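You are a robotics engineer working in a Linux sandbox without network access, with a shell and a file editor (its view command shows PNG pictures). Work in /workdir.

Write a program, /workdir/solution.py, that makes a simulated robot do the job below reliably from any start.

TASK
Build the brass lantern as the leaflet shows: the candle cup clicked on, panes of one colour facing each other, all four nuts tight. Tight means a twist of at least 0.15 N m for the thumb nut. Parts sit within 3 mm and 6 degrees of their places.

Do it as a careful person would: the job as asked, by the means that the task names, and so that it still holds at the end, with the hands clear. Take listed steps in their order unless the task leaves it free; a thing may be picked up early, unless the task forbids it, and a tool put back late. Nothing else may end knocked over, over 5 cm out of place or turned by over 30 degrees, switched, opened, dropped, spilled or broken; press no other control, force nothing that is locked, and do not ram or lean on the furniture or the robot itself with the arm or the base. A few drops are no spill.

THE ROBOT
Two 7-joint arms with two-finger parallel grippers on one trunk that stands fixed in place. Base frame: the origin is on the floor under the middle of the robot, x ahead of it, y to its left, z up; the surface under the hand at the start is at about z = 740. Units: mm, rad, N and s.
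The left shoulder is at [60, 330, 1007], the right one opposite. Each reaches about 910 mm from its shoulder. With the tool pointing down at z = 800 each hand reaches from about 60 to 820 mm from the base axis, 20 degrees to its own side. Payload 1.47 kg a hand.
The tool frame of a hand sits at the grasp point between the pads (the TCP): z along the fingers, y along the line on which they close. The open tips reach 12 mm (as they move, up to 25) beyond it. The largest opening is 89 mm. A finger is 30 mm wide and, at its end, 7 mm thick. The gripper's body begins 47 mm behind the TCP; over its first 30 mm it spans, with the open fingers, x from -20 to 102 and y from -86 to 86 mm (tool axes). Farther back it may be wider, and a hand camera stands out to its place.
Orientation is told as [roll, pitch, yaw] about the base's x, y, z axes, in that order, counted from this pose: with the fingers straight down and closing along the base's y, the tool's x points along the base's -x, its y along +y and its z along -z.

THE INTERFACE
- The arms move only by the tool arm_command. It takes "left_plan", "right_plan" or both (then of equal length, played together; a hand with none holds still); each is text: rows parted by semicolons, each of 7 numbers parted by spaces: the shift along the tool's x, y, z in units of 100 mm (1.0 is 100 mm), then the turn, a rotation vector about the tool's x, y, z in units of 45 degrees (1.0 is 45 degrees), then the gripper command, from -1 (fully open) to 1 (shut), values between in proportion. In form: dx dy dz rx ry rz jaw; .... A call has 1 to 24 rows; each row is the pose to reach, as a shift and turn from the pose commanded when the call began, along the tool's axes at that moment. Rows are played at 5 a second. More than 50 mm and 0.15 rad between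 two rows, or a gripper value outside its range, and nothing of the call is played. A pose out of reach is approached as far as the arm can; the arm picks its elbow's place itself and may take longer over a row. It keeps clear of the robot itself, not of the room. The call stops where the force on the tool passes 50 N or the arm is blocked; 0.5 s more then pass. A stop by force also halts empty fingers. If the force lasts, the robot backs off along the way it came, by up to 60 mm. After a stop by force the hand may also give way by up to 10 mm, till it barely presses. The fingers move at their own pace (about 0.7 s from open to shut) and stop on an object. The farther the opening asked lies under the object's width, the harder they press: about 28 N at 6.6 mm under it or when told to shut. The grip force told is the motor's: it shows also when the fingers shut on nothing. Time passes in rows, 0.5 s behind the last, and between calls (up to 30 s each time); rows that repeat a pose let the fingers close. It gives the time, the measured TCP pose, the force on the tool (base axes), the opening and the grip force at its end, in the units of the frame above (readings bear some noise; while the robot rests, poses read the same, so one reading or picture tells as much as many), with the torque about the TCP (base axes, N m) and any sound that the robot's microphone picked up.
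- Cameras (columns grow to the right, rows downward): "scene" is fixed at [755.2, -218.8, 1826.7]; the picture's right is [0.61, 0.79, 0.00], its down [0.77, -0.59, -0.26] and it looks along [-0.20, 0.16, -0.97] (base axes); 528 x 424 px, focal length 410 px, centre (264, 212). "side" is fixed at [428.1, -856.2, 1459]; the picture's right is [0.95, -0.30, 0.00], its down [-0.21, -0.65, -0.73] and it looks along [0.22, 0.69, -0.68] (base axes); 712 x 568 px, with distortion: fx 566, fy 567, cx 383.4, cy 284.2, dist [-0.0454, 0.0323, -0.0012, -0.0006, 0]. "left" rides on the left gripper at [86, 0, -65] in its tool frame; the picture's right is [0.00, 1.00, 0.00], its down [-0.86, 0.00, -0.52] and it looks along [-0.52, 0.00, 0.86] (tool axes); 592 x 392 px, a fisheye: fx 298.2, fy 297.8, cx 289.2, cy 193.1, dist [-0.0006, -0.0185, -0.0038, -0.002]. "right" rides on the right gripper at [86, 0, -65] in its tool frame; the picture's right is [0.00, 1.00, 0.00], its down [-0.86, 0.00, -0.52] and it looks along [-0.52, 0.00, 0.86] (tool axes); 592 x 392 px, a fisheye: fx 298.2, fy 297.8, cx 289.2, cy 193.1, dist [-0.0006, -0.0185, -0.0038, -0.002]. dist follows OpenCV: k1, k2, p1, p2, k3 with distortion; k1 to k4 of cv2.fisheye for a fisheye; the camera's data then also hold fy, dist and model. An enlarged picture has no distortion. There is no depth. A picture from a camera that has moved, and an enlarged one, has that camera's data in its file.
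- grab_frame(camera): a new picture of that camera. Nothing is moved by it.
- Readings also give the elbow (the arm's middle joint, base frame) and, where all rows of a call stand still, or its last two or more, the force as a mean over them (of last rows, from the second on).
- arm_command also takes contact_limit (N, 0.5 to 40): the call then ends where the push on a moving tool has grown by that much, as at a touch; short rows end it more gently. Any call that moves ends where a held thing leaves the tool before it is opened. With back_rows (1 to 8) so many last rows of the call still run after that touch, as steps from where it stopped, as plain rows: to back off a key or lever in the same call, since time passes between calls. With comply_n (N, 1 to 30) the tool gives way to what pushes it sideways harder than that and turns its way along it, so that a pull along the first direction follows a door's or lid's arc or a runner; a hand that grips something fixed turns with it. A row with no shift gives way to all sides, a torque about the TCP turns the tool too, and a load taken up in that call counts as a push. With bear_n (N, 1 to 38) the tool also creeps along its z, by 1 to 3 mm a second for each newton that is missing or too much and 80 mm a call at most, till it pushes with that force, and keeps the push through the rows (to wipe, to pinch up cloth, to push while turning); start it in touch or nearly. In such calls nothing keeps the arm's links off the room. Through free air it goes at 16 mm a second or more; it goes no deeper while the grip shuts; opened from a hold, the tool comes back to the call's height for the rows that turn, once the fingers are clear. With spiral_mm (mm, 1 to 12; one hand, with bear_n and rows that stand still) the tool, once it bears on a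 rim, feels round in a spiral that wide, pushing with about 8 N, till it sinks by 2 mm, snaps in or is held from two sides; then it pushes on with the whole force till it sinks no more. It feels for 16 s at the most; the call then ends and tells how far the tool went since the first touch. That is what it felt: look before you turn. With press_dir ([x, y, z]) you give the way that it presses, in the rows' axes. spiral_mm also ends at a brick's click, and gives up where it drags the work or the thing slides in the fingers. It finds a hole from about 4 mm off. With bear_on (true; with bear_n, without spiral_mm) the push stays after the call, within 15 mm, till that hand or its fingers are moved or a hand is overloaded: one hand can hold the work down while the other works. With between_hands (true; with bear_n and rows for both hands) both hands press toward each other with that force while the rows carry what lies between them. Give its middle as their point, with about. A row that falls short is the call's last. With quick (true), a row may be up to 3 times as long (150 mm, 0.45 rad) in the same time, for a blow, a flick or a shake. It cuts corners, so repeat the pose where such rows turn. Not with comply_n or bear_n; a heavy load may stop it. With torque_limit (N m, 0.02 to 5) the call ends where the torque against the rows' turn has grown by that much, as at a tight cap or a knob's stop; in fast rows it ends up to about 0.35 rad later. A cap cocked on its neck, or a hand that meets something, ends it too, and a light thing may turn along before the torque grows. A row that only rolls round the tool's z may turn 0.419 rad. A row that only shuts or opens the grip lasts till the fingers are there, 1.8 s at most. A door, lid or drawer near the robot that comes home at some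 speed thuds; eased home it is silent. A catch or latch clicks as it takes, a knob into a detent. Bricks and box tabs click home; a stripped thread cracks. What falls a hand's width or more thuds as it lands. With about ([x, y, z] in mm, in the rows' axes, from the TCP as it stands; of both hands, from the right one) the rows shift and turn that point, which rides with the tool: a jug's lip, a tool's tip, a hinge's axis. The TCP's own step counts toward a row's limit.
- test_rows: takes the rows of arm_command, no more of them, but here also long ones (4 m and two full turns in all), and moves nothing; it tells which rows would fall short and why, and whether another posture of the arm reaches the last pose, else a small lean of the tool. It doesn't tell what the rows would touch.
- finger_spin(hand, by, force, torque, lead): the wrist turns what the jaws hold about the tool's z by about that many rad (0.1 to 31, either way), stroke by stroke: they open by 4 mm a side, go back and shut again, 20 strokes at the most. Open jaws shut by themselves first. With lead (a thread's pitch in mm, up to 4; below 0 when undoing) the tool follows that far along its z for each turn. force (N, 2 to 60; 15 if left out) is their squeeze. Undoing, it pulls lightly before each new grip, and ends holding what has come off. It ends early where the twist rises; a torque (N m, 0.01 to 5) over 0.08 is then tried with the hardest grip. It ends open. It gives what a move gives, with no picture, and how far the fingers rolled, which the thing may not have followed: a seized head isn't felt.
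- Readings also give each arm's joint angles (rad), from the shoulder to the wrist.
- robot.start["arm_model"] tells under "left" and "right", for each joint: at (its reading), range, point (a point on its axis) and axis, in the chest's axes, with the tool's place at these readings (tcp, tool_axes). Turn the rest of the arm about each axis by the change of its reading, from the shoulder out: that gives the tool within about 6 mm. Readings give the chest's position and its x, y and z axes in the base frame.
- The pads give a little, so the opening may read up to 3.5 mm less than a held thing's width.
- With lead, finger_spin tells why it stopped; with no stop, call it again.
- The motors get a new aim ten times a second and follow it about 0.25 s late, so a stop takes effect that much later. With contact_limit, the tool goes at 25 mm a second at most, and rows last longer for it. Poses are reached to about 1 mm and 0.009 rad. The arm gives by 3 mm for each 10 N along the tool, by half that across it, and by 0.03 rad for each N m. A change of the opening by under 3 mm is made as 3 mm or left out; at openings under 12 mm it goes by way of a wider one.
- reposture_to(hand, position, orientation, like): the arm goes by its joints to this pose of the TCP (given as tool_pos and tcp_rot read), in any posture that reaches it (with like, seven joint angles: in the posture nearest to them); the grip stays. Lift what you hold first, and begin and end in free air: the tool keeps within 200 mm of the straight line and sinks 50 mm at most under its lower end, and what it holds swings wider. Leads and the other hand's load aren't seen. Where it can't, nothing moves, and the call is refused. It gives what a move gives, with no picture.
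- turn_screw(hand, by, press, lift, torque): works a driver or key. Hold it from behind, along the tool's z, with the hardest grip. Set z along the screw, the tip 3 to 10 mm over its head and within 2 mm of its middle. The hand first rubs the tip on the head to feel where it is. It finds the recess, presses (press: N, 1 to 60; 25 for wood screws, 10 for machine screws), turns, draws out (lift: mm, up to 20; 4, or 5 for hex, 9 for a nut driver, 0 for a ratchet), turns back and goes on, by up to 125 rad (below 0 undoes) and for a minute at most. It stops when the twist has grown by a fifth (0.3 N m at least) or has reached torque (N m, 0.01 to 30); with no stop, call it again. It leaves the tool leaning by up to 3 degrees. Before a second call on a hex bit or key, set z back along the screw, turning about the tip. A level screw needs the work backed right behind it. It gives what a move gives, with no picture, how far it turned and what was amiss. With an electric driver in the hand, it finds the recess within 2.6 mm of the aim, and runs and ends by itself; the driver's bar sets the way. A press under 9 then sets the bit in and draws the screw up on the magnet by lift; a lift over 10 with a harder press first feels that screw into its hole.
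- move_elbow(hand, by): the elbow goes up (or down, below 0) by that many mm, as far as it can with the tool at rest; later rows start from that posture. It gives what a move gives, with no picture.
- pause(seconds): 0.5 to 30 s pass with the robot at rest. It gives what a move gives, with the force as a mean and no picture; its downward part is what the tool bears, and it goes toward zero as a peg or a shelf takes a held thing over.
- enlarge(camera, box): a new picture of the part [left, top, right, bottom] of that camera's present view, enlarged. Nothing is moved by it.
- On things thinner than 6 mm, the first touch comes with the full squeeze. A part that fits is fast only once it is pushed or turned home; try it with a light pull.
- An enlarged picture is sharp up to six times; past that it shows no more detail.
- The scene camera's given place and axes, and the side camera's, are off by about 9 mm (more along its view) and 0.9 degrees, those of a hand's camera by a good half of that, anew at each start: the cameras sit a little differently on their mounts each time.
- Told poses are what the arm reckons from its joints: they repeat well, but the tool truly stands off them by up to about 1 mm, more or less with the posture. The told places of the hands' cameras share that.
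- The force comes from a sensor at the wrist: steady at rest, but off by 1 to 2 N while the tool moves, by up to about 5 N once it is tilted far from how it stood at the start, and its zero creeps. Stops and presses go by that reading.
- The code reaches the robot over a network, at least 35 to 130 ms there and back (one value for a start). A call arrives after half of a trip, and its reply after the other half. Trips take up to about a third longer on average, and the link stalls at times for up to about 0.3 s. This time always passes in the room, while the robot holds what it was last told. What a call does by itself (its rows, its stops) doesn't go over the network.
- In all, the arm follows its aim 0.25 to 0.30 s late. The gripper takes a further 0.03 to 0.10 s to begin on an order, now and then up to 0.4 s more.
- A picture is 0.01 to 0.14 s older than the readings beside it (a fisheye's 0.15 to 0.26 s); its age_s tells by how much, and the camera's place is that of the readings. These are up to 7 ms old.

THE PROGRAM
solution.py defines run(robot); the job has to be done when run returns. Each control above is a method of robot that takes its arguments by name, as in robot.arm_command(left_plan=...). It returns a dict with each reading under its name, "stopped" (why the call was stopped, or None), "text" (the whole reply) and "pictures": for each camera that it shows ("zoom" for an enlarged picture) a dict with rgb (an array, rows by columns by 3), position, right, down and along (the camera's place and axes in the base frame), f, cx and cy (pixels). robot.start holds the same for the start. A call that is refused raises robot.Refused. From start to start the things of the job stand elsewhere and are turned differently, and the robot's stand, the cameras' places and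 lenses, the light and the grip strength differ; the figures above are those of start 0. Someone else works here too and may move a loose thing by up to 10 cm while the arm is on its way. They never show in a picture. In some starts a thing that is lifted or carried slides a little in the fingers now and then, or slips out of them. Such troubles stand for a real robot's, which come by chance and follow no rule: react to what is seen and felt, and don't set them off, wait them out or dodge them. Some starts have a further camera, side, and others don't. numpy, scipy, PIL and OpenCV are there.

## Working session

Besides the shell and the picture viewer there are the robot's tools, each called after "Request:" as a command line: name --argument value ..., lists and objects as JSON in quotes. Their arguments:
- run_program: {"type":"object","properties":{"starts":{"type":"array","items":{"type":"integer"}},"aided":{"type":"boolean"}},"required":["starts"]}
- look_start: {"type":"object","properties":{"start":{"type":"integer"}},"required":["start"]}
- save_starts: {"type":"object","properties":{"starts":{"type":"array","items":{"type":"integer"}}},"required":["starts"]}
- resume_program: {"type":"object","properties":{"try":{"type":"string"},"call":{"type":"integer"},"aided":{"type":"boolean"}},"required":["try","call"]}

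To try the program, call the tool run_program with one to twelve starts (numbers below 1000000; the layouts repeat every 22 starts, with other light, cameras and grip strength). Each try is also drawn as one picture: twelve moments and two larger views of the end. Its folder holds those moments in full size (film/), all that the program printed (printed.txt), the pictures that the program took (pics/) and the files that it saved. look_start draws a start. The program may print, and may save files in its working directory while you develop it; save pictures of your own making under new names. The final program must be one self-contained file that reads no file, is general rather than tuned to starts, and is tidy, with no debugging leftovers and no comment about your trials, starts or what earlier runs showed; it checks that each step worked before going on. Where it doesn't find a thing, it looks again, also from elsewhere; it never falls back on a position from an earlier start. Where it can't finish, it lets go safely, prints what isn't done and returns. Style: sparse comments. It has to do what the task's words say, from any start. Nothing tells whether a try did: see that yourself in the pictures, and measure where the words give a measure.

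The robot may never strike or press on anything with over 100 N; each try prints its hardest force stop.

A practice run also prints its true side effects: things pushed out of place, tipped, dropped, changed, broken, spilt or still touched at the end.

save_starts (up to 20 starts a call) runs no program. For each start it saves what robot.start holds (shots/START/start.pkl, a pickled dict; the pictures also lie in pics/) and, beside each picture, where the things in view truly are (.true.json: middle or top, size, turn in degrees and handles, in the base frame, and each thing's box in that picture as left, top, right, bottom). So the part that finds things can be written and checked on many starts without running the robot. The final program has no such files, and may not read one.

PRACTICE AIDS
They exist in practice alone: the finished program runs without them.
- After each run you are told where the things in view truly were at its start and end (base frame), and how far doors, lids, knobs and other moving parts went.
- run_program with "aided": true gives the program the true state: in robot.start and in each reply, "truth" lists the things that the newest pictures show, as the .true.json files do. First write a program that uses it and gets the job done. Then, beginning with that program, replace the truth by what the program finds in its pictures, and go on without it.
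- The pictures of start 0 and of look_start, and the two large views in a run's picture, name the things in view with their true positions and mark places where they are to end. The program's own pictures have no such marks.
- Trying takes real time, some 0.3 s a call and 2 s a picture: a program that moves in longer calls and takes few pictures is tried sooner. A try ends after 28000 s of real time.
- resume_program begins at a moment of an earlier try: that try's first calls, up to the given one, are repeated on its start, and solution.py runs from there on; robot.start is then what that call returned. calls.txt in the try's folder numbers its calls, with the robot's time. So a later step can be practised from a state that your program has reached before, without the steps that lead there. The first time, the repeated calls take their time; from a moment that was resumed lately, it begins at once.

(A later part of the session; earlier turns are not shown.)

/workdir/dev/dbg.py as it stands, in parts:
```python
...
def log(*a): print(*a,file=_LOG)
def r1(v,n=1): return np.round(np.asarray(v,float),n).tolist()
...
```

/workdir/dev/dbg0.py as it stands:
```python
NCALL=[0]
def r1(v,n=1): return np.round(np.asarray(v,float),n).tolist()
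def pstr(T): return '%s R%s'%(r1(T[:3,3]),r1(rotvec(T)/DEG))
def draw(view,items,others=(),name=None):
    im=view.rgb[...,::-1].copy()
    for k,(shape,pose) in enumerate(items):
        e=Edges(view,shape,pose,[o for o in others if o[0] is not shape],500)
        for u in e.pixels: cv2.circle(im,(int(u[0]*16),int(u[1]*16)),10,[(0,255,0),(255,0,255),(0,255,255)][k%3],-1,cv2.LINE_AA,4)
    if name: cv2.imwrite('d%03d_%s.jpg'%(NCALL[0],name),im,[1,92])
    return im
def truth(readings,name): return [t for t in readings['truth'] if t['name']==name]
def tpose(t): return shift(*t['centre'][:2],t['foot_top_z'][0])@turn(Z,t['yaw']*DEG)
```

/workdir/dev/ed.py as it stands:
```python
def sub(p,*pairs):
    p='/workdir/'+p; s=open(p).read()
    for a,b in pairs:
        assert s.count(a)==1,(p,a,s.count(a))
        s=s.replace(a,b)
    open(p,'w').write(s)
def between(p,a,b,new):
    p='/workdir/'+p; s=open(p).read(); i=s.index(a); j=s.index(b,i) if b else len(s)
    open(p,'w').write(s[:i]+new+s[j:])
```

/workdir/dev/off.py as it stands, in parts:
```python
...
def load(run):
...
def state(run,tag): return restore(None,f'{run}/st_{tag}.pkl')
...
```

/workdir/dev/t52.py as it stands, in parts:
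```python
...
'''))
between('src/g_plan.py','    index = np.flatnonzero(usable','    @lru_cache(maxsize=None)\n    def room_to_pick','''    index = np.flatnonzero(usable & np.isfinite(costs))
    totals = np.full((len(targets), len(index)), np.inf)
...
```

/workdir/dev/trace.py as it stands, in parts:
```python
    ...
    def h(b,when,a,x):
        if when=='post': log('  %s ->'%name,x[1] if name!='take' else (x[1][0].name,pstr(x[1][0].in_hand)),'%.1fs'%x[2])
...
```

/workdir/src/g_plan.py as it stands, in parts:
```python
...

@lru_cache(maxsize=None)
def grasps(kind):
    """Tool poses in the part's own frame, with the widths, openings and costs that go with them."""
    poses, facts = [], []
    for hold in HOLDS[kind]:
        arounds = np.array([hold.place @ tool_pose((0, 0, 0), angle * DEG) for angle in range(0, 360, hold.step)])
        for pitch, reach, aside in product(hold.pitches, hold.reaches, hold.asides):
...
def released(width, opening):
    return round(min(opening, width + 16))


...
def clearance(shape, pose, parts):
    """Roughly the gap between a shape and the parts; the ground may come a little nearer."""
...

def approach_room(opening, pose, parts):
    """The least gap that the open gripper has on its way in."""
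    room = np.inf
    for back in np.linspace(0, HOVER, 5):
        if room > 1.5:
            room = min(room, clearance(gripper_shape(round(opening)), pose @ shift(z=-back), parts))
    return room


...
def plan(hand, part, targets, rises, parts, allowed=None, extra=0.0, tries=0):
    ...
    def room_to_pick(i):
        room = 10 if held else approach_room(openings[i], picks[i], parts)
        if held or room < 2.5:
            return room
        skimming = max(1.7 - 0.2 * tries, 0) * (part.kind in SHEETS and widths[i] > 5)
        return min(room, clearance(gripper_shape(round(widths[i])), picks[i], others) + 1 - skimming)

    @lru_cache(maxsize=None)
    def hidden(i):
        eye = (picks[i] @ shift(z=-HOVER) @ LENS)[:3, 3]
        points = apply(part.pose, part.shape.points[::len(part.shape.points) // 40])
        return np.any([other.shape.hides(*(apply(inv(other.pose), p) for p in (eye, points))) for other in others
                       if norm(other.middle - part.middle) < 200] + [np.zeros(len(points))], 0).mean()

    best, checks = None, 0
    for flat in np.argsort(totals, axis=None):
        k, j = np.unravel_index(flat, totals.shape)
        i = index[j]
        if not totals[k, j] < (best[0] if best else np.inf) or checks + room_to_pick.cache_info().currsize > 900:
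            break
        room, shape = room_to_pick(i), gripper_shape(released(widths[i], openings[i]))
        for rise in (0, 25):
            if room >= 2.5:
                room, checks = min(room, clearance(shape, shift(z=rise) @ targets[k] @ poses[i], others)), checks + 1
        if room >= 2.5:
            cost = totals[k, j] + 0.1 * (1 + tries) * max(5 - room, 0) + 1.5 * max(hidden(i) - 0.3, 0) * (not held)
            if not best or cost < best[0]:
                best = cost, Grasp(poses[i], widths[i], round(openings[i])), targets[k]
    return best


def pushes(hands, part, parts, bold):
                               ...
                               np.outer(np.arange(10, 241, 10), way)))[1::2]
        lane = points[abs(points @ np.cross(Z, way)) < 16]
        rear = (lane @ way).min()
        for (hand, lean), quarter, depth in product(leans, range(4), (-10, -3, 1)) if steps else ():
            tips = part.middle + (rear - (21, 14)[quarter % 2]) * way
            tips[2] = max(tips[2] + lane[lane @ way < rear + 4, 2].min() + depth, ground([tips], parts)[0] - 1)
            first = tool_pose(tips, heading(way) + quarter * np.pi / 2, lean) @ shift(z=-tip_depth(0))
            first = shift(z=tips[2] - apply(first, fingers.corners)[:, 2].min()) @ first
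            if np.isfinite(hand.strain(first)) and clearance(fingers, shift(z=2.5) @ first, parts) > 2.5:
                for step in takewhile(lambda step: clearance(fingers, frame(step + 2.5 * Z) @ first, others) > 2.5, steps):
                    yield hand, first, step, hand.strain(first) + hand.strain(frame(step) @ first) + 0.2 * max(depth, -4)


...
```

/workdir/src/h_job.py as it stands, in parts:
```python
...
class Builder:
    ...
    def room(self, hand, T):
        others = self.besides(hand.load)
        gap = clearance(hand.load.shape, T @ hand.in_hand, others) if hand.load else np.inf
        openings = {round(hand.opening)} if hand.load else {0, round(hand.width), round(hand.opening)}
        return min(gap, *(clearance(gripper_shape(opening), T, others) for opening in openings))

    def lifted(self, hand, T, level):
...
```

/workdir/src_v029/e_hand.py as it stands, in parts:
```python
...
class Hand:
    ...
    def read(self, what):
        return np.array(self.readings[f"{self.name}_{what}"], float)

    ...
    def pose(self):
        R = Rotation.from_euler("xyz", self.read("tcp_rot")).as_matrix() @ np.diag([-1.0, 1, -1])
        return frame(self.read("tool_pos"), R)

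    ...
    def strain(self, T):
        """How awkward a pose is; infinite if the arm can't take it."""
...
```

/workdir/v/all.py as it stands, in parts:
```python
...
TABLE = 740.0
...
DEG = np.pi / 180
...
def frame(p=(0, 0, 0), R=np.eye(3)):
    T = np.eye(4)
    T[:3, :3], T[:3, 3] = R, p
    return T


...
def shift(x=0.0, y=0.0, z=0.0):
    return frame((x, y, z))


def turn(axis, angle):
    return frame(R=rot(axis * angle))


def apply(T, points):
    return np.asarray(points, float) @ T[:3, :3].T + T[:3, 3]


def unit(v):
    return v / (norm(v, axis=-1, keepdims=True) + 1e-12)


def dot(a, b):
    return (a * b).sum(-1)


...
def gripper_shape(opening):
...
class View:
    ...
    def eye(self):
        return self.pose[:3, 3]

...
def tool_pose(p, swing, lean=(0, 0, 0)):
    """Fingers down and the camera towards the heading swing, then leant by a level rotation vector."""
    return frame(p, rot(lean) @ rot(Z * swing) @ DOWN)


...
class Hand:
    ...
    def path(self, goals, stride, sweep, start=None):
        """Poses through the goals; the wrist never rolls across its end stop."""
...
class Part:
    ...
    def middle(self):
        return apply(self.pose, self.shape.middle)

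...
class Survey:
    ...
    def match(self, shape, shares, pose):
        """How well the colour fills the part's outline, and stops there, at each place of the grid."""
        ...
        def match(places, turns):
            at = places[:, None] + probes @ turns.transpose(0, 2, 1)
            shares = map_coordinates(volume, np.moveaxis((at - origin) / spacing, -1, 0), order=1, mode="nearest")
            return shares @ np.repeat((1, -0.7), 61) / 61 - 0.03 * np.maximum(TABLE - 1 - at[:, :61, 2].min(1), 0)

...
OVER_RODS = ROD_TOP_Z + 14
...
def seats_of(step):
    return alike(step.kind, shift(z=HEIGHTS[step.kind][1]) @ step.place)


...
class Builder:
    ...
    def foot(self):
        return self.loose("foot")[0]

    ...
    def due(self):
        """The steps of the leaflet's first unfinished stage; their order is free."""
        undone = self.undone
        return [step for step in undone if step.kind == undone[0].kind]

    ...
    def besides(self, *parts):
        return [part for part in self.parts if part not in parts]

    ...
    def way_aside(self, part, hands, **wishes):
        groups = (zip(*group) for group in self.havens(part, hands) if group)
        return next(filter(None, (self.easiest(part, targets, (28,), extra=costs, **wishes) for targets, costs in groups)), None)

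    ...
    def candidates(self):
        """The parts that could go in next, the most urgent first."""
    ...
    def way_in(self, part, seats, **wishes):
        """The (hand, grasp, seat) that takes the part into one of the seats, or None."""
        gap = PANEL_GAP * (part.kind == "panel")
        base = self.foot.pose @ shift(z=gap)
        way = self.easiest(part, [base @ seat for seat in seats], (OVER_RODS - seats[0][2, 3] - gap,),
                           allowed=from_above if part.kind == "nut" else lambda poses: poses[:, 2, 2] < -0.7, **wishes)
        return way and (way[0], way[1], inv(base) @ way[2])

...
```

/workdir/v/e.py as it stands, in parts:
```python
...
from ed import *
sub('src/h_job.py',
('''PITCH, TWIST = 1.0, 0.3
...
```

View /workdir/runs/031_start112/film.png

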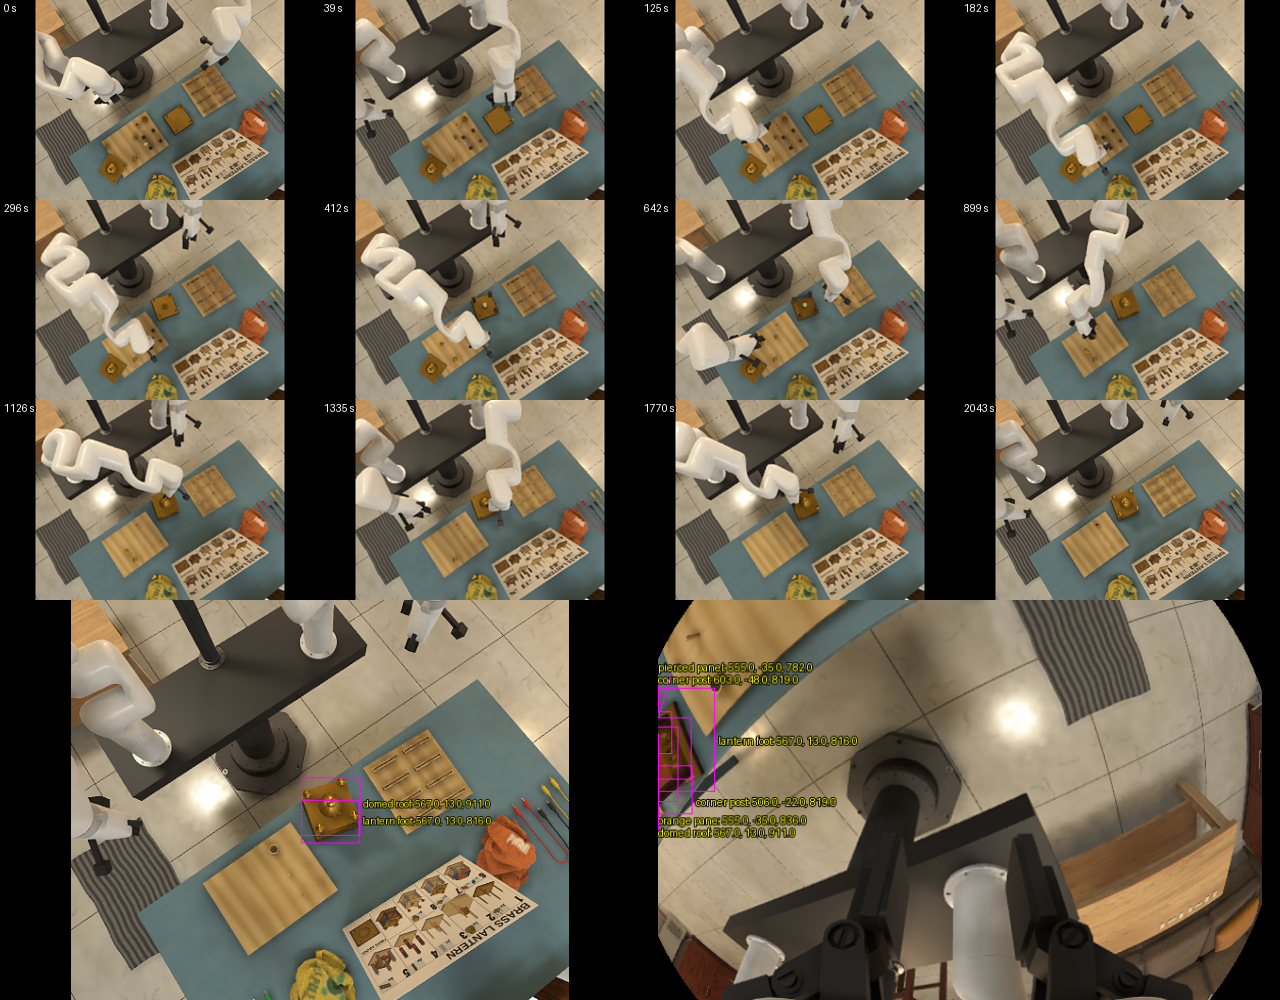

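```bash
cd /workdir; python3 - <<'E'
exec(open('dev/ed.py').read())
between('src/e_hand.py','    def posture(self, T):','    def strain(self, T):','''    def limb(self, T):
        """With the elbow up: the wrist's place, the way from there to the tool's axis, and the forearm's direction."""
        z = T[..., :3, 2]
        forearm = flange = T[..., :3, 3] - 247 * z - self.shoulder
        for _ in range(3):
            out = unit(forearm - dot(forearm, z)[..., None] * z)
            wrist = flange - 76 * out
            reach, way = norm(wrist, axis=-1, keepdims=True), unit(wrist)
            drop = np.arccos(np.minimum((351 ** 2 + reach ** 2 - 298 ** 2) / (702 * reach), 1)) + 12.75 * DEG
            forearm = np.cos(drop) * way - np.sin(drop) * unit(Z - way * way[..., 2:])
        return self.shoulder + wrist, out, forearm

    def posture(self, T):
        """The reach to spare in mm, the wrist's bend and roll, and the forearm's twist."""
        z, (wrist, out, forearm) = T[..., :3, 2], self.limb(T)
        roll = np.arctan2(dot(out, T[..., :3, 1]), dot(out, T[..., :3, 0]))
        bend = dot(forearm, z)
        twist = dot(unit(z - bend[..., None] * forearm), unit(forearm * forearm[..., 2:] - Z))
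        return 649 - norm(wrist - self.shoulder, axis=-1), np.arccos(np.clip(bend, -1, 1)), roll, np.arccos(np.clip(twist, -1, 1))

''')
E
cat > dev/t68.py <<'E'
exec(open('/workdir/dev/off.py').read())
import re,ast
from multiprocessing import Pool
M=pickle.load(open(glob.glob('/workdir/shots/*/start.pkl')[0],'rb'))['arm_model']
def fk(name,q):
    m=M[name]; T=np.eye(4); pts=[]
    for a,p,ax,v in zip(m['at'],m['point'],m['axis'],q):
        pts.append((apply(T,p)+[0,0,1006.9],T[:3,:3]@ax))
        T=T@frame(p)@turn(unit(np.array(ax)),v-a)@frame(-np.array(p))
    return pts,frame(apply(T,m['tcp'])+[0,0,1006.9],T[:3,:3]@np.array(m['tool_axes']).T)
def dist(pts,parts):
    best=(pts[:,2].min()-TABLE,'table',0)
    for p in parts:
        d=cdist(pts,apply(p.pose,p.shape.hull)).min(1)
        if d.min()<best[0]: best=(d.min(),p.kind,int(d.argmin()))
    return best
if __name__=='__main__':
  for tag in ('m387','m393','m401','m411'):
    b=state('031_start112',tag); h=b.hands[0]; pts,T=fk('left',h.read('joint angles'))
    w,o,f=h.limb(h.pose); ax=pts[4][1]*np.sign(pts[4][1]@f)
    print(tag,r1(T[:3,3]-h.pose[:3,3]),'wrist',r1(pts[4][0]),r1(w),r1(ax,2),r1(f,2),'j6',r1(pts[5][1],2))
    for W,F in ((pts[4][0],ax),(w,f)): print('   ',dist(W-np.outer(np.arange(0,301,20),F),b.besides(h.load)))
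  def g(run):
    out=[]; b=None
    for l in open(f'/workdir/runs/{run}/log.txt'):
        m=re.match(r'=== saved (\w+)',l)
        if m and not m[1].startswith('reg'): b=state(run,m[1])
        m=re.match(r'\s+#(\d+) \S+ (\w) arm_c.*?-> (\[.*?\]).* q(\[.*?\])',l)
        if m and b and ast.literal_eval(m[3])[2]<900:
            name={'l':'left','r':'right'}[m[2]]; pts,T=fk(name,ast.literal_eval(m[4])); d=ast.literal_eval(m[3])-T[:3,3]
            ax=pts[4][1]*np.sign(pts[4][1]@(pts[4][0]-pts[3][0]))
            P=pts[4][0]+d-np.outer(np.arange(0,301,20),ax)
            if P[:,2].min()<1060: out.append((*dist(P,b.parts),run,int(m[1]),name,'leant' in l))
    return out
  runs=[r for r in sorted(os.listdir('/workdir/runs')) if re.match('02[5-9]_|031',r)]
  with Pool(2) as P: R=sum(P.map(g,runs),[])
  R.sort(); seen=set()
  for r in R:
    if r[0]>125: break
    k=(r[3],r[4]//12)
    if k not in seen: seen.add(k); print(round(r[0]),*r[1:])
E
OMP_NUM_THREADS=1 python3 dev/t68.py | head -70
```

```text
m387 [-0.5, -0.6, -0.1] wrist [484.9, -120.0, 918.9] [476.1, -134.6, 934.8] [0.38, -0.78, -0.49] [0.56, -0.63, -0.54] j6 [0.52, 0.62, -0.59]
    (np.float64(84.91294225273144), 'roof', 2)
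    (np.float64(114.49480548381831), 'roof', 1)
m393 [0.6, 0.3, -0.6] wrist [485.7, -128.2, 910.6] [477.0, -141.2, 924.4] [0.41, -0.78, -0.48] [0.57, -0.64, -0.52] j6 [0.53, 0.62, -0.57]
    (np.float64(83.20283511697751), 'roof', 3)
    (np.float64(112.1416169427438), 'roof', 2)
m401 [1.1, 0.8, -1.1] wrist [487.7, -132.4, 906.7] [479.2, -144.2, 918.8] [0.43, -0.78, -0.46] [0.57, -0.65, -0.5] j6 [0.54, 0.63, -0.57]
    (np.float64(82.0075067951678), 'roof', 3)
    (np.float64(109.72257613201833), 'roof', 2)
m411 [-0.4, -0.2, -0.3] wrist [488.4, -129.5, 937.7] [478.7, -143.5, 951.3] [0.43, -0.78, -0.45] [0.58, -0.66, -0.48] j6 [0.57, 0.62, -0.53]
    (np.float64(102.13505348943735), 'foot', 3)
    (np.float64(129.96761345253762), 'roof', 1)
78 foot 3 031_start112 396 left True
79 foot 3 031_start112 392 left False
83 nut 0 031_start112 492 right False
83 roof 3 031_start112 409 left True
88 foot 0 026_start95 380 left False
94 panel 0 025_start80 367 right False
95 roof 2 026_start90 390 left False
95 nut 0 025_start83 864 right False
95 nut 0 025_start83 863 right False
96 foot 0 026_start90 428 left False
97 nut 0 031_start112 491 right False
105 roof 0 029_start122 395 right False
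106 foot 0 029_start122 397 right False
107 roof 0 027_start99 551 right False
107 foot 0 031_start112 445 left False
108 foot 0 026_start91 354 right False
109 roof 0 026_start93 474 right False
111 post 0 028_start106 200 right False
112 roof 1 031_start115 510 right False
112 roof 1 025_start75 577 right False
118 roof 2 029_start119 395 right False
118 foot 0 025_start75 630 right False
118 foot 0 029_start119 457 right False
120 roof 0 029_start120 401 left False
120 roof 0 027_start99 552 right False
120 roof 0 025_start79 474 right False
121 cup 0 028_start111 144 right False
121 cup 0 028_start111 143 right False
121 foot 1 031_start112 383 left False
122 roof 3 029_start119 397 right False
```

```bash
cd /workdir; cat > dev/t69.py <<'E'
__name__='x'
exec(open('/workdir/dev/t68.py').read())
def g(run):
    out=[]; b=None
    for l in open(f'/workdir/runs/{run}/log.txt'):
        m=re.match(r'=== saved (\w+)',l)
        if m and not m[1].startswith('reg'): b=state(run,m[1])
        m=re.match(r'\s+#(\d+) \S+ (\w) arm_c.*?-> (\[.*?\]).* q(\[.*?\])',l)
        if m and b and ast.literal_eval(m[3])[2]<900:
            name={'l':'left','r':'right'}[m[2]]; pts,T=fk(name,ast.literal_eval(m[4])); d=ast.literal_eval(m[3])-T[:3,3]
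            ax=pts[4][1]*np.sign(pts[4][1]@(pts[4][0]-pts[3][0]))
            P=pts[4][0]+d-np.outer(np.arange(0,301,20),ax); T[:3,3]+=d
            w,o,f=b.hands[name=='right'].limb(T); Q=w-np.outer(np.arange(0,301,20),f)
            if P[:,2].min()<1060: out.append((*dist(Q,b.parts),round(dist(P,b.parts)[0]),run,int(m[1]),name,b.due[0].kind if b.undone else '',round(np.arccos(-T[2,2])/DEG),'leant' in l))
    return out
runs=[r for r in sorted(os.listdir('/workdir/runs')) if re.match('02[5-9]_|031',r)]
R=sum(map(g,runs),[])
R.sort(); seen=set()
for r in R:
    if r[0]>140: break
    k=(r[4],r[5]//12)
    if k not in seen: seen.add(k); print(round(r[0]),*r[1:])
print(len(runs))
E
OMP_NUM_THREADS=1 python3 dev/t69.py | head -70
```

```text
83 nut 0 83 031_start112 492 right nut 36 False
94 roof 0 96 026_start90 428 left nut 40 False
95 nut 0 97 031_start112 491 right nut 35 False
96 nut 0 95 025_start83 864 right nut 59 False
96 nut 0 95 025_start83 863 right nut 59 False
99 roof 1 91 031_start112 387 left nut 54 True
103 foot 0 88 026_start95 380 left pane 36 False
109 roof 2 83 031_start112 409 left nut 50 True
111 roof 2 85 031_start112 401 left nut 50 True
111 post 0 111 028_start106 200 right post 8 False
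111 cup 0 121 028_start111 144 right cup 3 False
111 foot 0 108 026_start91 354 right pane 22 False
111 cup 0 121 028_start111 143 right cup 3 False
112 foot 0 107 031_start112 445 left nut 31 False
118 nut 0 112 031_start115 512 right nut 53 False
119 foot 0 119 029_start119 456 right nut 45 False
119 foot 0 106 029_start122 397 right nut 52 False
120 roof 0 107 027_start99 551 right nut 67 False
121 roof 0 105 029_start122 395 right nut 52 False
123 foot 0 118 025_start75 630 right nut 42 False
123 roof 2 95 026_start90 390 left nut 53 False
124 cup 0 127 025_start84 119 left cup 3 False
124 cup 0 127 025_start84 120 left cup 3 False
126 cup 0 127 025_start84 133 left cup 5 False
126 roof 0 109 026_start93 474 right nut 49 False
126 nut 0 129 031_start112 504 left nut 9 False
127 roof 0 120 029_start120 401 left nut 40 False
129 roof 0 130 027_start98 783 left nut 46 False
130 cup 0 126 028_start111 129 right cup 4 False
131 pane 0 129 025_start76 353 left pane 41 False
131 cup 0 131 027_start102 127 right cup 4 False
131 foot 0 132 028_start110 418 right nut 43 False
132 foot 0 133 026_start88 409 right nut 43 False
135 roof 0 112 025_start75 577 right nut 63 False
136 roof 0 120 027_start99 552 right nut 59 False
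138 foot 0 141 031_start115 371 left pane 23 False
139 nut 0 143 029_start124 526 right nut 41 False
139 roof 0 144 029_start119 453 right nut 42 False
140 foot 0 142 025_start75 417 right pane 51 False
140 roof 0 140 025_start76 523 left nut 60 False
50
```

```bash
cd /workdir; cp -r src src_v031; python3 - <<'E'
exec(open('dev/ed.py').read())
sub('src/g_plan.py',('''def approach_room(opening, pose, parts):
''','''def forearm_room(hand, pose, parts):
    """Roughly the gap between the forearm and the parts, less a margin because the arm picks its elbow's place itself."""
    wrist, out, forearm = hand.limb(pose)
    points = wrist + np.array(list(product(range(0, 241, 40), (-40, 0, 40)))) @ (-forearm, np.cross(out, pose[:3, 2]))
    near = [part for part in parts if norm(points - part.middle, axis=1).min() < part.shape.radius + 115]
    return min([cdist(points, apply(part.pose, part.shape.hull)).min() for part in near] + [115]) - 80


def approach_room(opening, pose, parts):
'''),
('''    best, checks = None, 0
''','''    @lru_cache(maxsize=None)
    def arm_room_to_pick(i):
        return 35 if held else forearm_room(hand, picks[i], others)

    best, checks = None, 0
'''),
('''        room, shape = room_to_pick(i), gripper_shape(released(widths[i], openings[i]))
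''','''        arm, shape = arm_room_to_pick(i), gripper_shape(released(widths[i], openings[i]))
        if arm > -2 * tries:
            arm, checks = min(arm, forearm_room(hand, targets[k] @ poses[i], others)), checks + 0.2
        room = room_to_pick(i) if arm > -2 * tries else 0
'''),
('''1.5 * max(hidden(i) - 0.3, 0) * (not held)
''','''1.5 * max(hidden(i) - 0.3, 0) * (not held)
            cost += (35 - arm) / 50
'''),
('''            if np.isfinite(hand.strain(first)) and clearance(fingers, shift(z=2.5) @ first, parts) > 2.5:
''','''            if (np.isfinite(hand.strain(first)) and forearm_room(hand, first, others) > 0
                    and clearance(fingers, shift(z=2.5) @ first, parts) > 2.5):
'''))
sub('src/h_job.py',('''        return min(gap, *(clearance(gripper_shape(opening), T, others) for opening in openings))
''','''        return min(gap, forearm_room(hand, T, others) + 10, *(clearance(gripper_shape(opening), T, others) for opening in openings))
'''))
E
grep -n "self.room(" src/h_job.py; grep -n "STEP\|=== saved\|plan " runs/031_start112/log.txt | sed -n '/fit15/,/m387/p' | cut -c1-230
```

```text
122:                if self.room(hand, high) > 13:
174:            if not self.parts or self.room(hand, T) > 25:
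838:            free = (T for T in meetings(giver, taker, self.foot.pose[:2, 3]) if self.room(giver, T) > 25)
602:=== saved fit15 call 373 time 728.0 real 792 cpu 89 rss 478
603:  plan left nut [602.3, -324.2, 762.3] None 0.1s
604:  plan right nut [602.3, -324.2, 762.3] None 0.1s
606:  plan left nut [602.3, -324.2, 762.3] ('cost 2.29', '[0.0, 16.8, 32.1] R[97.5, -97.5, 45.5]', 41, 'pick', [14.75, 0.45, -2.33, 0.6], [0.56, -0.32, -0.77], 'place', [21.7, 0.39, -1.17, 1.19], [0.2, -0.74, -0.64]) 0.1s
607:  plan right nut [602.3, -324.2, 762.3] ('cost 2.45', '[0.0, 19.0, 29.0] R[90.7, -90.7, 52.4]', 41, 'pick', [269.15, 0.27, 1.7, 1.53], [0.43, -0.25, -0.87], 'place', [59.49, 1.63, 2.47, 0.78], [-0.22, 0.84, -0.5]) 0.1s
628:=== saved m387 call 387 time 765.3 real 827 cpu 90 rss 478
```

```bash
cd /workdir; cat > dev/t70.py <<'E'
exec(open('/workdir/dev/off.py').read())
import re
from multiprocessing import Pool
REAL=forearm_room
jobs=[(r,os.path.basename(f)[3:-4]) for r in sorted(os.listdir('/workdir/runs')) if re.match('029_|031',r) for f in sorted(glob.glob(f'/workdir/runs/{r}/st_fit*.pkl'))]
jobs+=[(r,'fit%d'%k) for r in ('026_start90','026_start95','027_start99','025_start83','025_start75','026_start93') for k in range(10,19) if os.path.exists(f'/workdir/runs/{r}/st_fit{k}.pkl')]
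def one(run,tag):
    b=state(run,tag); b.tries=0; b.search=lambda v:None
    c=b.candidates()
    if not c: return None
    p=c[0]; step=next(s for s in b.due if s.colour==p.colour); seats=seats_of(step); out=[]; t=time.time(); gaps=[]
    for _ in range(4):
        w=b.way_in(p,seats)
        if w:
            out.append('in'+w[0].name[0]); gaps+=[REAL(w[0],T@w[1].pose,b.besides(p)) for T in (p.gripped,b.foot.pose@w[2])]; break
        top = b.foot.pose @ tool_pose((*seats[0][:2, 3], OVER_RODS + 2 * p.shape.middle[2] + 10), 0)
        hands = sorted(b.hands, key=lambda hand: -hand.posture(top)[0]); hands = hands if hands[1].posture(top)[0] > 15 else hands[:1]
        w=b.way_aside(p,hands)
        if not w: out.append('NONE'); break
        gaps+=[REAL(w[0],T@w[1].pose,b.besides(p)) for T in (p.gripped,w[2])]
        p.pose=w[2]; out.append('%s%.0f'%(w[0].name[0],np.arccos(np.clip(p.pose[2,2],-1,1))/DEG))
    return p.kind,' '.join(out),round(min(gaps+[35])),round(time.time()-t,1)
def f(j):
    global forearm_room
    forearm_room=lambda *a:35; a=one(*j)
    if a is None or a[2]>=35: return j,a,a
    forearm_room=REAL; return j,a,one(*j)
with Pool(2) as P: R=P.map(f,jobs,4)
print(len(R))
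for j,a,c in R:
    if a and (a[2]<20 or a[1]!=c[1]): print(*j,a,c[1:])
E
time OMP_NUM_THREADS=1 python3 dev/t70.py
```

```text
339
031_start112 fit15 ('nut', 'l0 inr', -17, 0.9) ('r0 inr', 35, 0.9)
031_start112 fit16 ('nut', 'r90 l90 l0 inl', 7, 9.6) ('r90 l0 inl', 35, 2.6)
026_start90 fit16 ('nut', 'l0 inr', 7, 0.9) ('r0 inr', 35, 1.0)
026_start95 fit13 ('pane', 'l90 l90 l90 l90', 17, 1.4) ('l90 l90 l90 l90', 17, 2.4)
027_start99 fit17 ('nut', 'r90 r0 inr', 15, 1.4) ('r90 r0 inr', 35, 1.4)
real	2m21.664s
user	4m35.720s
sys	0m0.649s
```

```bash
cd /workdir; awk '/#55[5-9] /{p=1} p{print} /#59[6-9] /{exit}' runs/031_start114/log.txt | grep -v "^    P \|=== saved\|  plan \|  take" | sed 's/ q\[[^]]*\]//; s/ e\[.*//' | cut -c1-170
```

```text
  #555 1565s/1808 r arm_c n1  -> [687.1, -432.2, 776.8] F[-1.5, -0.1, 1.0] T[-0.09, -0.08, -0.15] op40.7/0.0 
  #556 1567s/1809 r arm_c n4  -> [686.6, -432.3, 823.5] F[-1.4, -0.1, 0.7] T[-0.06, -0.09, -0.16] op40.7/0.1 
  set_aside -> None 20.8s
  #557 1571s/1812 r arm_c n15  -> [689.9, -423.2, 835.6] F[-1.3, -0.6, 0.2] T[0.06, -0.14, -0.04] op40.7/0.0 
  #558 1574s/1814 r arm_c n15  -> [692.5, -413.8, 837.3] F[-0.7, 0.6, 0.0] T[-0.1, -0.1, 0.0] op40.7/0.0 
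  sight nut [691.2, -413.1, 748.5] R[-0.5, -0.2, 165.0] scores [0.41, 0.52, 0.27, 0.28] 
  #560 1576s/1816 r arm_c n2  -> [691.2, -413.6, 823.1] F[-0.8, 0.4, 0.2] T[-0.06, -0.13, 0.0] op40.7/0.0 
  #561 1579s/1818 r arm_c n8 {'contact_limit': 4} -> [690.9, -412.9, 782.0] F[-0.7, 0.6, 0.5] T[-0.09, -0.11, 0.01] op40.7/0.1 
  feel -> -0.45765512559527405 1.8s
  #562 1580s/1819 r arm_c n1  -> [690.9, -413.1, 782.1] F[-0.8, 0.2, 0.7] T[-0.11, -0.1, 0.0] op24.9/28.2 
  close_in -> None 3.8s
  #563 1581s/1821 r arm_c n4  -> [690.9, -412.6, 817.6] F[-0.8, 0.1, -0.6] T[-0.01, -0.12, 0.0] op24.9/27.9 
  #564 1586s/1825 r arm_c n19  -> [576.3, -131.5, 940.1] F[-0.6, 0.8, -0.1] T[-0.12, -0.09, 0.0] op24.9/27.5 
  lantern [565.7, -61.8, 740.7] R[0.0, 0.0, 53.3] score 0.43 step [-0.7, 0.2, 0.5] [0.0, 0.0, -0.21] 
  lantern [566.5, -61.3, 741.0] R[0.1, -0.2, 53.3] score 0.62 step [0.5, -0.4, 0.3] [0.06, -0.2, 0.03] 
  load score [0.59, 0.57] step [-1.02, 0.07, -0.22] [0.02, 0.15, 0.0] doubt [0.2, 0.07, 0.19] [0.26, 0.4, 0.0]
  #568 1587s/1831 r arm_c n2  -> [577.1, -131.1, 933.2] F[-1.1, 0.2, -0.6] T[-0.03, -0.17, 0.01] op24.9/27.9 
  #569 1589s/1833 r arm_c n6 {'contact_limit': 12} -> [577.6, -130.7, 922.4] F[-4.7, -1.6, 9.6] T[-0.06, 0.05, 0.02] op24.9/28.0 
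  feel -> 6.063899226670726 2.8s
  !! lower the nut didn't go in
MISHAP 569 try 1 the nut didn't go in
  #570 1590s/1836 r arm_c n4  -> [576.7, -130.3, 928.3] F[-0.5, 0.4, -0.2] T[-0.07, -0.09, 0.0] op24.9/27.8 
  #571 1592s/1838 r arm_c n7  -> [577.4, -130.5, 996.3] F[-0.7, 0.2, -0.2] T[-0.03, -0.1, 0.0] op24.9/27.4 
  #572 1594s/1840 r arm_c n7  -> [577.3, -130.8, 940.3] F[-0.8, 0.1, -0.2] T[-0.01, -0.11, 0.0] op24.9/28.0 
  lantern [565.5, -62.7, 740.0] R[-0.1, 0.0, 53.4] score 0.44 step [-1.5, -0.2, -0.5] [-0.04, 0.06, 0.17] 
  lantern [566.5, -61.3, 741.0] R[0.2, -0.2, 53.3] score 0.60 step [1.2, -0.1, 0.9] [0.09, -0.22, -0.13] 
  load score [0.59, 0.59] step [0.11, 0.03, -0.09] [0.03, -1.51, 0.0] doubt [0.19, 0.06, 0.18] [0.26, 0.4, 0.0]
  #576 1596s/1845 r arm_c n2  -> [576.4, -131.0, 932.6] F[-0.8, 0.3, -0.4] T[-0.04, -0.13, 0.01] op24.9/28.2 
  #577 1598s/1848 r arm_c n6 {'contact_limit': 12} -> [576.9, -130.7, 922.0] F[-5.0, -1.2, 10.5] T[-0.13, 0.05, 0.0] op24.4/28.0 
  feel -> 6.321224215266821 3.1s
  !! lower the nut didn't go in
MISHAP 577 try 2 the nut didn't go in
  #578 1599s/1851 r arm_c n4  -> [576.3, -130.4, 927.4] F[-0.9, 0.2, 0.0] T[-0.04, -0.13, 0.01] op24.4/27.8 
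  #579 1601s/1854 r arm_c n7  -> [576.2, -131.3, 996.0] F[-0.4, 0.2, -0.4] T[-0.04, -0.06, 0.0] op24.4/28.0 
  #580 1604s/1856 r arm_c n7  -> [576.0, -131.1, 939.3] F[-0.8, 0.2, -0.4] T[-0.03, -0.12, -0.01] op24.4/28.2 
  #582 1606s/1860 l arm_c n7  -> [407.8, 195.9, 1038.4] F[-2.3, -1.1, 0.4] T[0.16, -0.27, 0.17] op88.9/0.1 
  lantern [565.0, -62.5, 740.3] R[-0.1, -0.0, 53.0] score 0.43 step [-1.1, 0.2, 0.4] [-0.06, -0.01, -0.45] 
  lantern [566.2, -61.0, 740.8] R[0.3, -0.1, 53.0] score 0.62 step [1.6, -0.5, 0.5] [0.2, -0.24, 0.03] 
  load score [0.56, 0.56] step [0.1, 0.02, -0.78] [0.04, -0.03, 0.0] doubt [0.2, 0.06, 0.18] [0.25, 0.38, 0.0]
  #585 1607s/1864 r arm_c n2  -> [576.0, -130.1, 932.0] F[-0.5, 0.2, 0.0] T[-0.03, -0.08, 0.0] op24.4/28.2 
  #586 1609s/1866 r arm_c n6 {'contact_limit': 12} -> [576.2, -131.1, 921.2] F[-4.7, -2.0, 9.8] T[-0.2, 0.06, 0.01] op24.4/28.1 
  feel -> 6.027468789598047 2.6s
  !! lower the nut didn't go in
MISHAP 586 try 3 the nut didn't go in
  #587 1612s/1872 l arm_c n12  -> [349.3, 438.9, 1020.0] F[-2.2, -0.5, -0.6] T[0.08, -0.33, -0.03] op88.9/0.1 
  #588 1613s/1874 r arm_c n4  -> [575.9, -130.0, 926.8] F[-0.6, 0.3, -0.1] T[-0.04, -0.1, 0.0] op24.4/27.9 
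  #589 1615s/1877 r arm_c n7  -> [575.5, -130.2, 995.2] F[-0.7, 0.3, -0.2] T[-0.05, -0.1, 0.0] op24.4/28.0 
  #590 1618s/1879 r arm_c n7  -> [575.1, -131.8, 939.2] F[-0.8, 0.8, -0.1] T[-0.11, -0.12, 0.01] op24.4/27.7 
  #592 1621s/1883 l arm_c n13  -> [454.4, 219.7, 1038.5] F[-2.4, -1.1, 0.3] T[0.17, -0.27, 0.2] op88.9/0.0 
  lantern [564.1, -62.5, 740.6] R[0.0, 0.1, 52.6] score 0.44 step [-1.1, 0.3, 0.4] [0.07, 0.06, -0.39] 
  lantern [565.5, -61.2, 740.9] R[0.2, -0.2, 52.6] score 0.58 step [1.4, -0.2, 0.3] [0.07, -0.22, 0.03] 
  load score [0.59, 0.59] step [-0.27, -0.03, -0.33] [0.03, -0.06, 0.0] doubt [0.2, 0.07, 0.18] [0.26, 0.38, 0.0]
  #595 1622s/1887 r arm_c n2  -> [574.4, -132.2, 931.8] F[-0.9, 0.5, -0.3] T[-0.07, -0.14, 0.0] op24.4/27.5 
  #596 1624s/1890 r arm_c n6 {'contact_limit': 12} -> [573.9, -132.0, 915.2] F[-0.5, 0.8, -0.5] T[-0.11, -0.11, 0.0] op24.4/28.0 
```

```bash
cd /workdir; cat > dev/t71.py <<'E'
import re,ast,os,numpy as np
for run in sorted(os.listdir('runs')):
    if not re.match('02[3-9]_|031',run) or not os.path.exists(f'runs/{run}/log.txt'): continue
    calls=[]; pend=[]
    for l in open(f'runs/{run}/log.txt'):
        m=re.match(r'\s+#(\d+) \S+ (\w) arm_c.*?-> (\[.*?\]) F(\[.*?\])',l)
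        if m: calls.append((int(m[1]),np.array(ast.literal_eval(m[3])),np.array(ast.literal_eval(m[4])),'contact_limit' in l))
        m=re.match(r"\s+!! lower the (\w+) didn't go in",l)
        if m:
            free=next(c for c in calls[::-1] if not c[3]); pend.append((m[1],calls[-1][0],calls[-1][1],calls[-1][2]-free[2]))
        if 'slipped' in l or 'STEP' in l: pend=[]
        if l.startswith('  lower ->'):
            for k,n,p,F in pend:
                d=(calls[-1][1]-p)[:2]; c=d@F[:2]/np.linalg.norm(d)/max(np.linalg.norm(F[:2]),1e-3)
                print(run,n,k,'F',np.round(F,1),'need',np.round(d,1),'cos %.2f'%c)
            pend=[]
E
python3 dev/t71.py
```

```text
025_start75 128 candle F [-5.6 -4.2 16.8] need [-0.6 -0.8] cos 0.96
025_start76 579 nut F [-3.3 -1.5  9. ] need [-0.3 -1.2] cos 0.62
025_start78 127 cup F [-1.3 -1.2  4.1] need [-0.3 -0.1] cos 0.91
026_start90 121 candle F [0.  0.7 3.5] need [-0.4 -1.4] cos -0.96
026_start90 490 nut F [-2.1 -1.8  8.4] need [-1.  -3.2] cos 0.85
026_start94 88 cup F [-0.8 -0.5  3.5] need [-0.2 -0.3] cos 0.91
026_start95 101 cup F [-2.6 -2.   5.9] need [-0.5 -0.8] cos 0.94
026_start95 130 candle F [-7.7 -5.4 17. ] need [-0.7 -0.4] cos 1.00
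026_start95 590 nut F [-0.4 -0.1  0. ] need [-2.  -1.7] cos 0.90
029_start118 133 cup F [-2.  -2.   5.1] need [-0.2 -0.5] cos 0.92
029_start118 530 nut F [-2.6 -2.2 11.1] need [-3.3 -2.2] cos 0.99
029_start118 538 nut F [-3.8 -2.6 10.3] need [-2.3 -2.2] cos 0.99
029_start118 546 nut F [-2.9 -1.6 10.4] need [-3.7 -3.4] cos 0.97
029_start118 603 nut F [-3.5 -1.7  9.9] need [-1.6 -1.8] cos 0.92
029_start119 516 nut F [-0.5  0.2  0.1] need [-0.5 -0.2] cos 0.72
029_start119 524 nut F [-3.2 -1.2  9.4] need [-0.9 -0.9] cos 0.91
029_start121 114 cup F [-2.  -1.2  5.3] need [-0.5 -0.6] cos 0.94
031_start114 433 nut F [-3.2 -2.4  9.1] need [-1.3 -1.2] cos 0.99
031_start114 477 nut F [-3.6 -1.9  7.5] need [-0.4 -0.4] cos 0.96
031_start114 569 nut F [-3.6 -1.8 10.2] need [-3.7 -1.3] cos 0.99
031_start114 577 nut F [-4.2 -1.5 10.9] need [-3.  -1.3] cos 1.00
031_start114 586 nut F [-4.2 -2.2  9.8] need [-2.3 -0.9] cos 0.99
031_start115 536 nut F [-2.4 -1.9 10. ] need [-1.1 -1.2] cos 0.99
031_start129 94 cup F [-1.3  1.2  4.1] need [-0.8  0. ] cos 0.73
031_start129 426 nut F [-2.4 -1.4  8.8] need [-0.1 -0.5] cos 0.66
```

```bash
cd /workdir; cat > dev/t72.py <<'E'
__name__='x'
exec(open('/workdir/dev/t68.py').read())
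rows=[]
for run in sorted(os.listdir('/workdir/runs')):
    if not re.match('02[5-9]_|031',run): continue
    calls=[]; kind=None; miss=0
    for l in open(f'/workdir/runs/{run}/log.txt'):
        m=re.match(r'\s+#(\d+) \S+ (\w) arm_c.*?-> (\[.*?\]) F(\[.*?\]).* q(\[.*?\])',l)
        if m: calls.append((int(m[1]),np.array(ast.literal_eval(m[3])),np.array(ast.literal_eval(m[4])),'contact_limit' in l,{'l':'left','r':'right'}[m[2]],ast.literal_eval(m[5])))
        m=re.match(r'\s+plan \w+ (\w+)',l)
        if m: kind=m[1]
        if l.startswith('STEP'): miss=0
        bad=re.match(r"\s+!! lower the (\w+) didn't go in",l)
        if (l.startswith('  lower ->') or bad) and kind in('nut','cup','candle'):
            free=next(c for c in calls[::-1] if not c[3]); c=calls[-1]; T=fk(c[4],c[5])[1]; A=np.array([unit(T[:3,0]*[1,1,0]),unit(T[:3,1]*[1,1,0])])
            rad=unit((c[1]-[60,330*(1 if c[4]=='left' else -1),0])*[1,1,0]); B=np.array([rad,np.cross(Z,rad)])
            rows.append((kind,c[4],bool(bad),miss,A@(c[1]-free[1]),A@(c[2]-free[2]),B@(c[1]-free[1]),B@(c[2]-free[2]),(c[2]-free[2])[2],A[0]@rad,run,c[0],np.arccos(-T[2,2])/DEG))
            miss+=bool(bad)
for kind in('nut','cup','candle'):
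  for h in('left','right'):
    r=[x for x in rows if x[0]==kind and x[1]==h and not x[2] and x[3]==0]
    if r: print(kind,h,len(r),'misses',sum(x[0]==kind and x[1]==h and x[2] and x[3]==0 for x in rows),*['%s %s sd %s'%(n,r1(np.mean([x[i] for x in r],0),2),r1(np.std([x[i] for x in r],0),2)) for i,n in((4,'d_tool'),(5,'F_tool'),(6,'d_rad'),(7,'F_rad'))],'Fz %.1f'%np.mean([x[8] for x in r]))
for x in rows:
    if x[2]: print(x[10],x[11],x[0],x[1],x[3],'F_tool',r1(x[5]),'F_rad',r1(x[7]),'d_rad',r1(x[6]),'Fz %.1f'%x[8],'x.rad %.2f'%x[9],'lean %.0f'%x[12])
E
python3 dev/t72.py
```

```text
nut left 3 misses 0 d_tool [0.08, 0.1] sd [0.49, 0.3] F_tool [-1.99, -0.45] sd [0.44, 0.53] d_rad [0.1, -0.06] sd [0.49, 0.3] F_rad [-2.06, 0.18] sd [0.38, 0.49] Fz 2.7
nut right 130 misses 11 d_tool [-0.19, 0.01] sd [0.46, 0.42] F_tool [-1.0, 0.09] sd [1.14, 0.58] d_rad [-0.21, -0.03] sd [0.44, 0.44] F_rad [-1.02, -0.15] sd [1.17, 0.45] Fz 2.2
cup left 10 misses 1 d_tool [0.29, -0.15] sd [0.33, 0.16] F_tool [-0.02, 0.0] sd [0.24, 0.33] d_rad [0.31, 0.12] sd [0.33, 0.14] F_rad [0.0, -0.02] sd [0.29, 0.28] Fz 0.7
cup right 32 misses 5 d_tool [0.35, 0.19] sd [0.4, 0.32] F_tool [0.08, 0.09] sd [0.32, 0.18] d_rad [0.37, -0.15] sd [0.38, 0.34] F_rad [0.08, -0.07] sd [0.32, 0.19] Fz 0.8
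candle left 3 misses 0 d_tool [0.26, -0.25] sd [0.04, 0.09] F_tool [-0.13, 0.05] sd [0.32, 0.06] d_rad [0.23, 0.26] sd [0.06, 0.14] F_rad [-0.13, -0.04] sd [0.31, 0.08] Fz 0.8
candle right 38 misses 3 d_tool [0.28, 0.06] sd [0.43, 0.29] F_tool [0.07, -0.02] sd [0.26, 0.17] d_rad [0.28, -0.04] sd [0.44, 0.28] F_rad [0.07, 0.02] sd [0.26, 0.17] Fz 0.4
025_start75 128 candle right 0 F_tool [-7.0, 0.1] F_rad [-7.0, -0.7] d_rad [0.4, -0.1] Fz 16.8 x.rad 1.00 lean 4
025_start76 579 nut right 0 F_tool [-3.6, 0.1] F_rad [-3.6, 0.2] d_rad [0.5, -0.5] Fz 9.0 x.rad 1.00 lean 2
025_start78 127 cup right 0 F_tool [-1.7, -0.4] F_rad [-1.7, -0.3] d_rad [0.3, -0.1] Fz 4.1 x.rad 0.91 lean 1
026_start90 121 candle right 0 F_tool [0.6, -0.4] F_rad [0.4, 0.6] d_rad [1.5, 1.5] Fz 3.5 x.rad 0.91 lean 5
026_start90 490 nut right 0 F_tool [-2.3, -1.6] F_rad [-2.8, -0.0] d_rad [0.8, 0.6] Fz 8.4 x.rad 0.82 lean 2
026_start94 88 cup right 0 F_tool [-0.9, 0.4] F_rad [-0.9, 0.1] d_rad [0.0, 0.2] Fz 3.5 x.rad 0.88 lean 2
026_start94 128 cup right 1 F_tool [1.2, -0.7] F_rad [1.4, 0.2] d_rad [-0.7, -0.2] Fz -6.1 x.rad 0.91 lean 12
026_start95 101 cup right 0 F_tool [-3.3, 0.2] F_rad [-3.3, -0.3] d_rad [-0.1, -0.0] Fz 5.9 x.rad 1.00 lean 4
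026_start95 130 candle right 0 F_tool [-9.4, 0.7] F_rad [-9.4, -0.4] d_rad [0.9, 0.3] Fz 17.0 x.rad 1.00 lean 9
026_start95 590 nut right 0 F_tool [-0.3, -0.2] F_rad [-0.4, 0.1] d_rad [0.6, 0.1] Fz 0.0 x.rad 0.94 lean 3
029_start118 133 cup right 0 F_tool [-2.8, 0.5] F_rad [-2.8, -0.6] d_rad [-0.0, 0.1] Fz 5.1 x.rad 1.00 lean 4
029_start118 530 nut right 0 F_tool [-3.4, -0.1] F_rad [-3.4, -0.2] d_rad [0.9, -0.1] Fz 11.1 x.rad 0.99 lean 2
029_start118 538 nut right 1 F_tool [-4.6, -0.6] F_rad [-4.6, 0.1] d_rad [0.4, -0.0] Fz 10.3 x.rad 0.99 lean 3
029_start118 546 nut right 2 F_tool [-3.2, -0.8] F_rad [-3.3, 0.4] d_rad [1.2, -0.1] Fz 10.4 x.rad 0.99 lean 2
029_start118 603 nut right 0 F_tool [-3.4, -1.9] F_rad [-3.9, 0.1] d_rad [0.3, 0.8] Fz 9.9 x.rad 0.88 lean 5
029_start119 516 nut right 0 F_tool [-0.1, -0.5] F_rad [-0.4, 0.4] d_rad [-0.2, 0.1] Fz 0.1 x.rad 0.89 lean 4
029_start119 524 nut right 1 F_tool [-2.9, -1.8] F_rad [-3.4, 0.3] d_rad [0.8, 0.1] Fz 9.4 x.rad 0.88 lean 3
029_start121 114 cup right 0 F_tool [-2.3, -0.0] F_rad [-2.3, 0.1] d_rad [0.4, -0.1] Fz 5.3 x.rad 1.00 lean 3
031_start114 433 nut right 0 F_tool [-3.9, -0.8] F_rad [-4.0, -0.2] d_rad [0.7, -0.1] Fz 9.1 x.rad 0.97 lean 3
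031_start114 477 nut right 0 F_tool [-4.1, 0.4] F_rad [-4.1, -0.1] d_rad [-0.2, -0.4] Fz 7.5 x.rad 1.00 lean 3
031_start114 569 nut right 0 F_tool [-3.6, -1.8] F_rad [-4.0, -0.4] d_rad [0.6, 0.2] Fz 10.2 x.rad 0.84 lean 2
031_start114 577 nut right 1 F_tool [-3.7, -2.5] F_rad [-4.5, 0.1] d_rad [0.6, 0.1] Fz 10.9 x.rad 0.84 lean 3
031_start114 586 nut right 2 F_tool [-3.8, -2.9] F_rad [-4.7, -0.5] d_rad [-0.2, -1.0] Fz 9.8 x.rad 0.72 lean 4
031_start115 536 nut right 0 F_tool [-3.0, 0.4] F_rad [-3.0, -0.5] d_rad [0.7, 0.1] Fz 10.0 x.rad 1.00 lean 3
031_start129 94 cup left 0 F_tool [-1.7, -0.4] F_rad [-1.7, 0.3] d_rad [0.2, 0.0] Fz 4.1 x.rad 1.00 lean 2
031_start129 426 nut right 0 F_tool [-2.8, 0.2] F_rad [-2.8, 0.0] d_rad [0.3, 0.2] Fz 8.8 x.rad 1.00 lean 4
```

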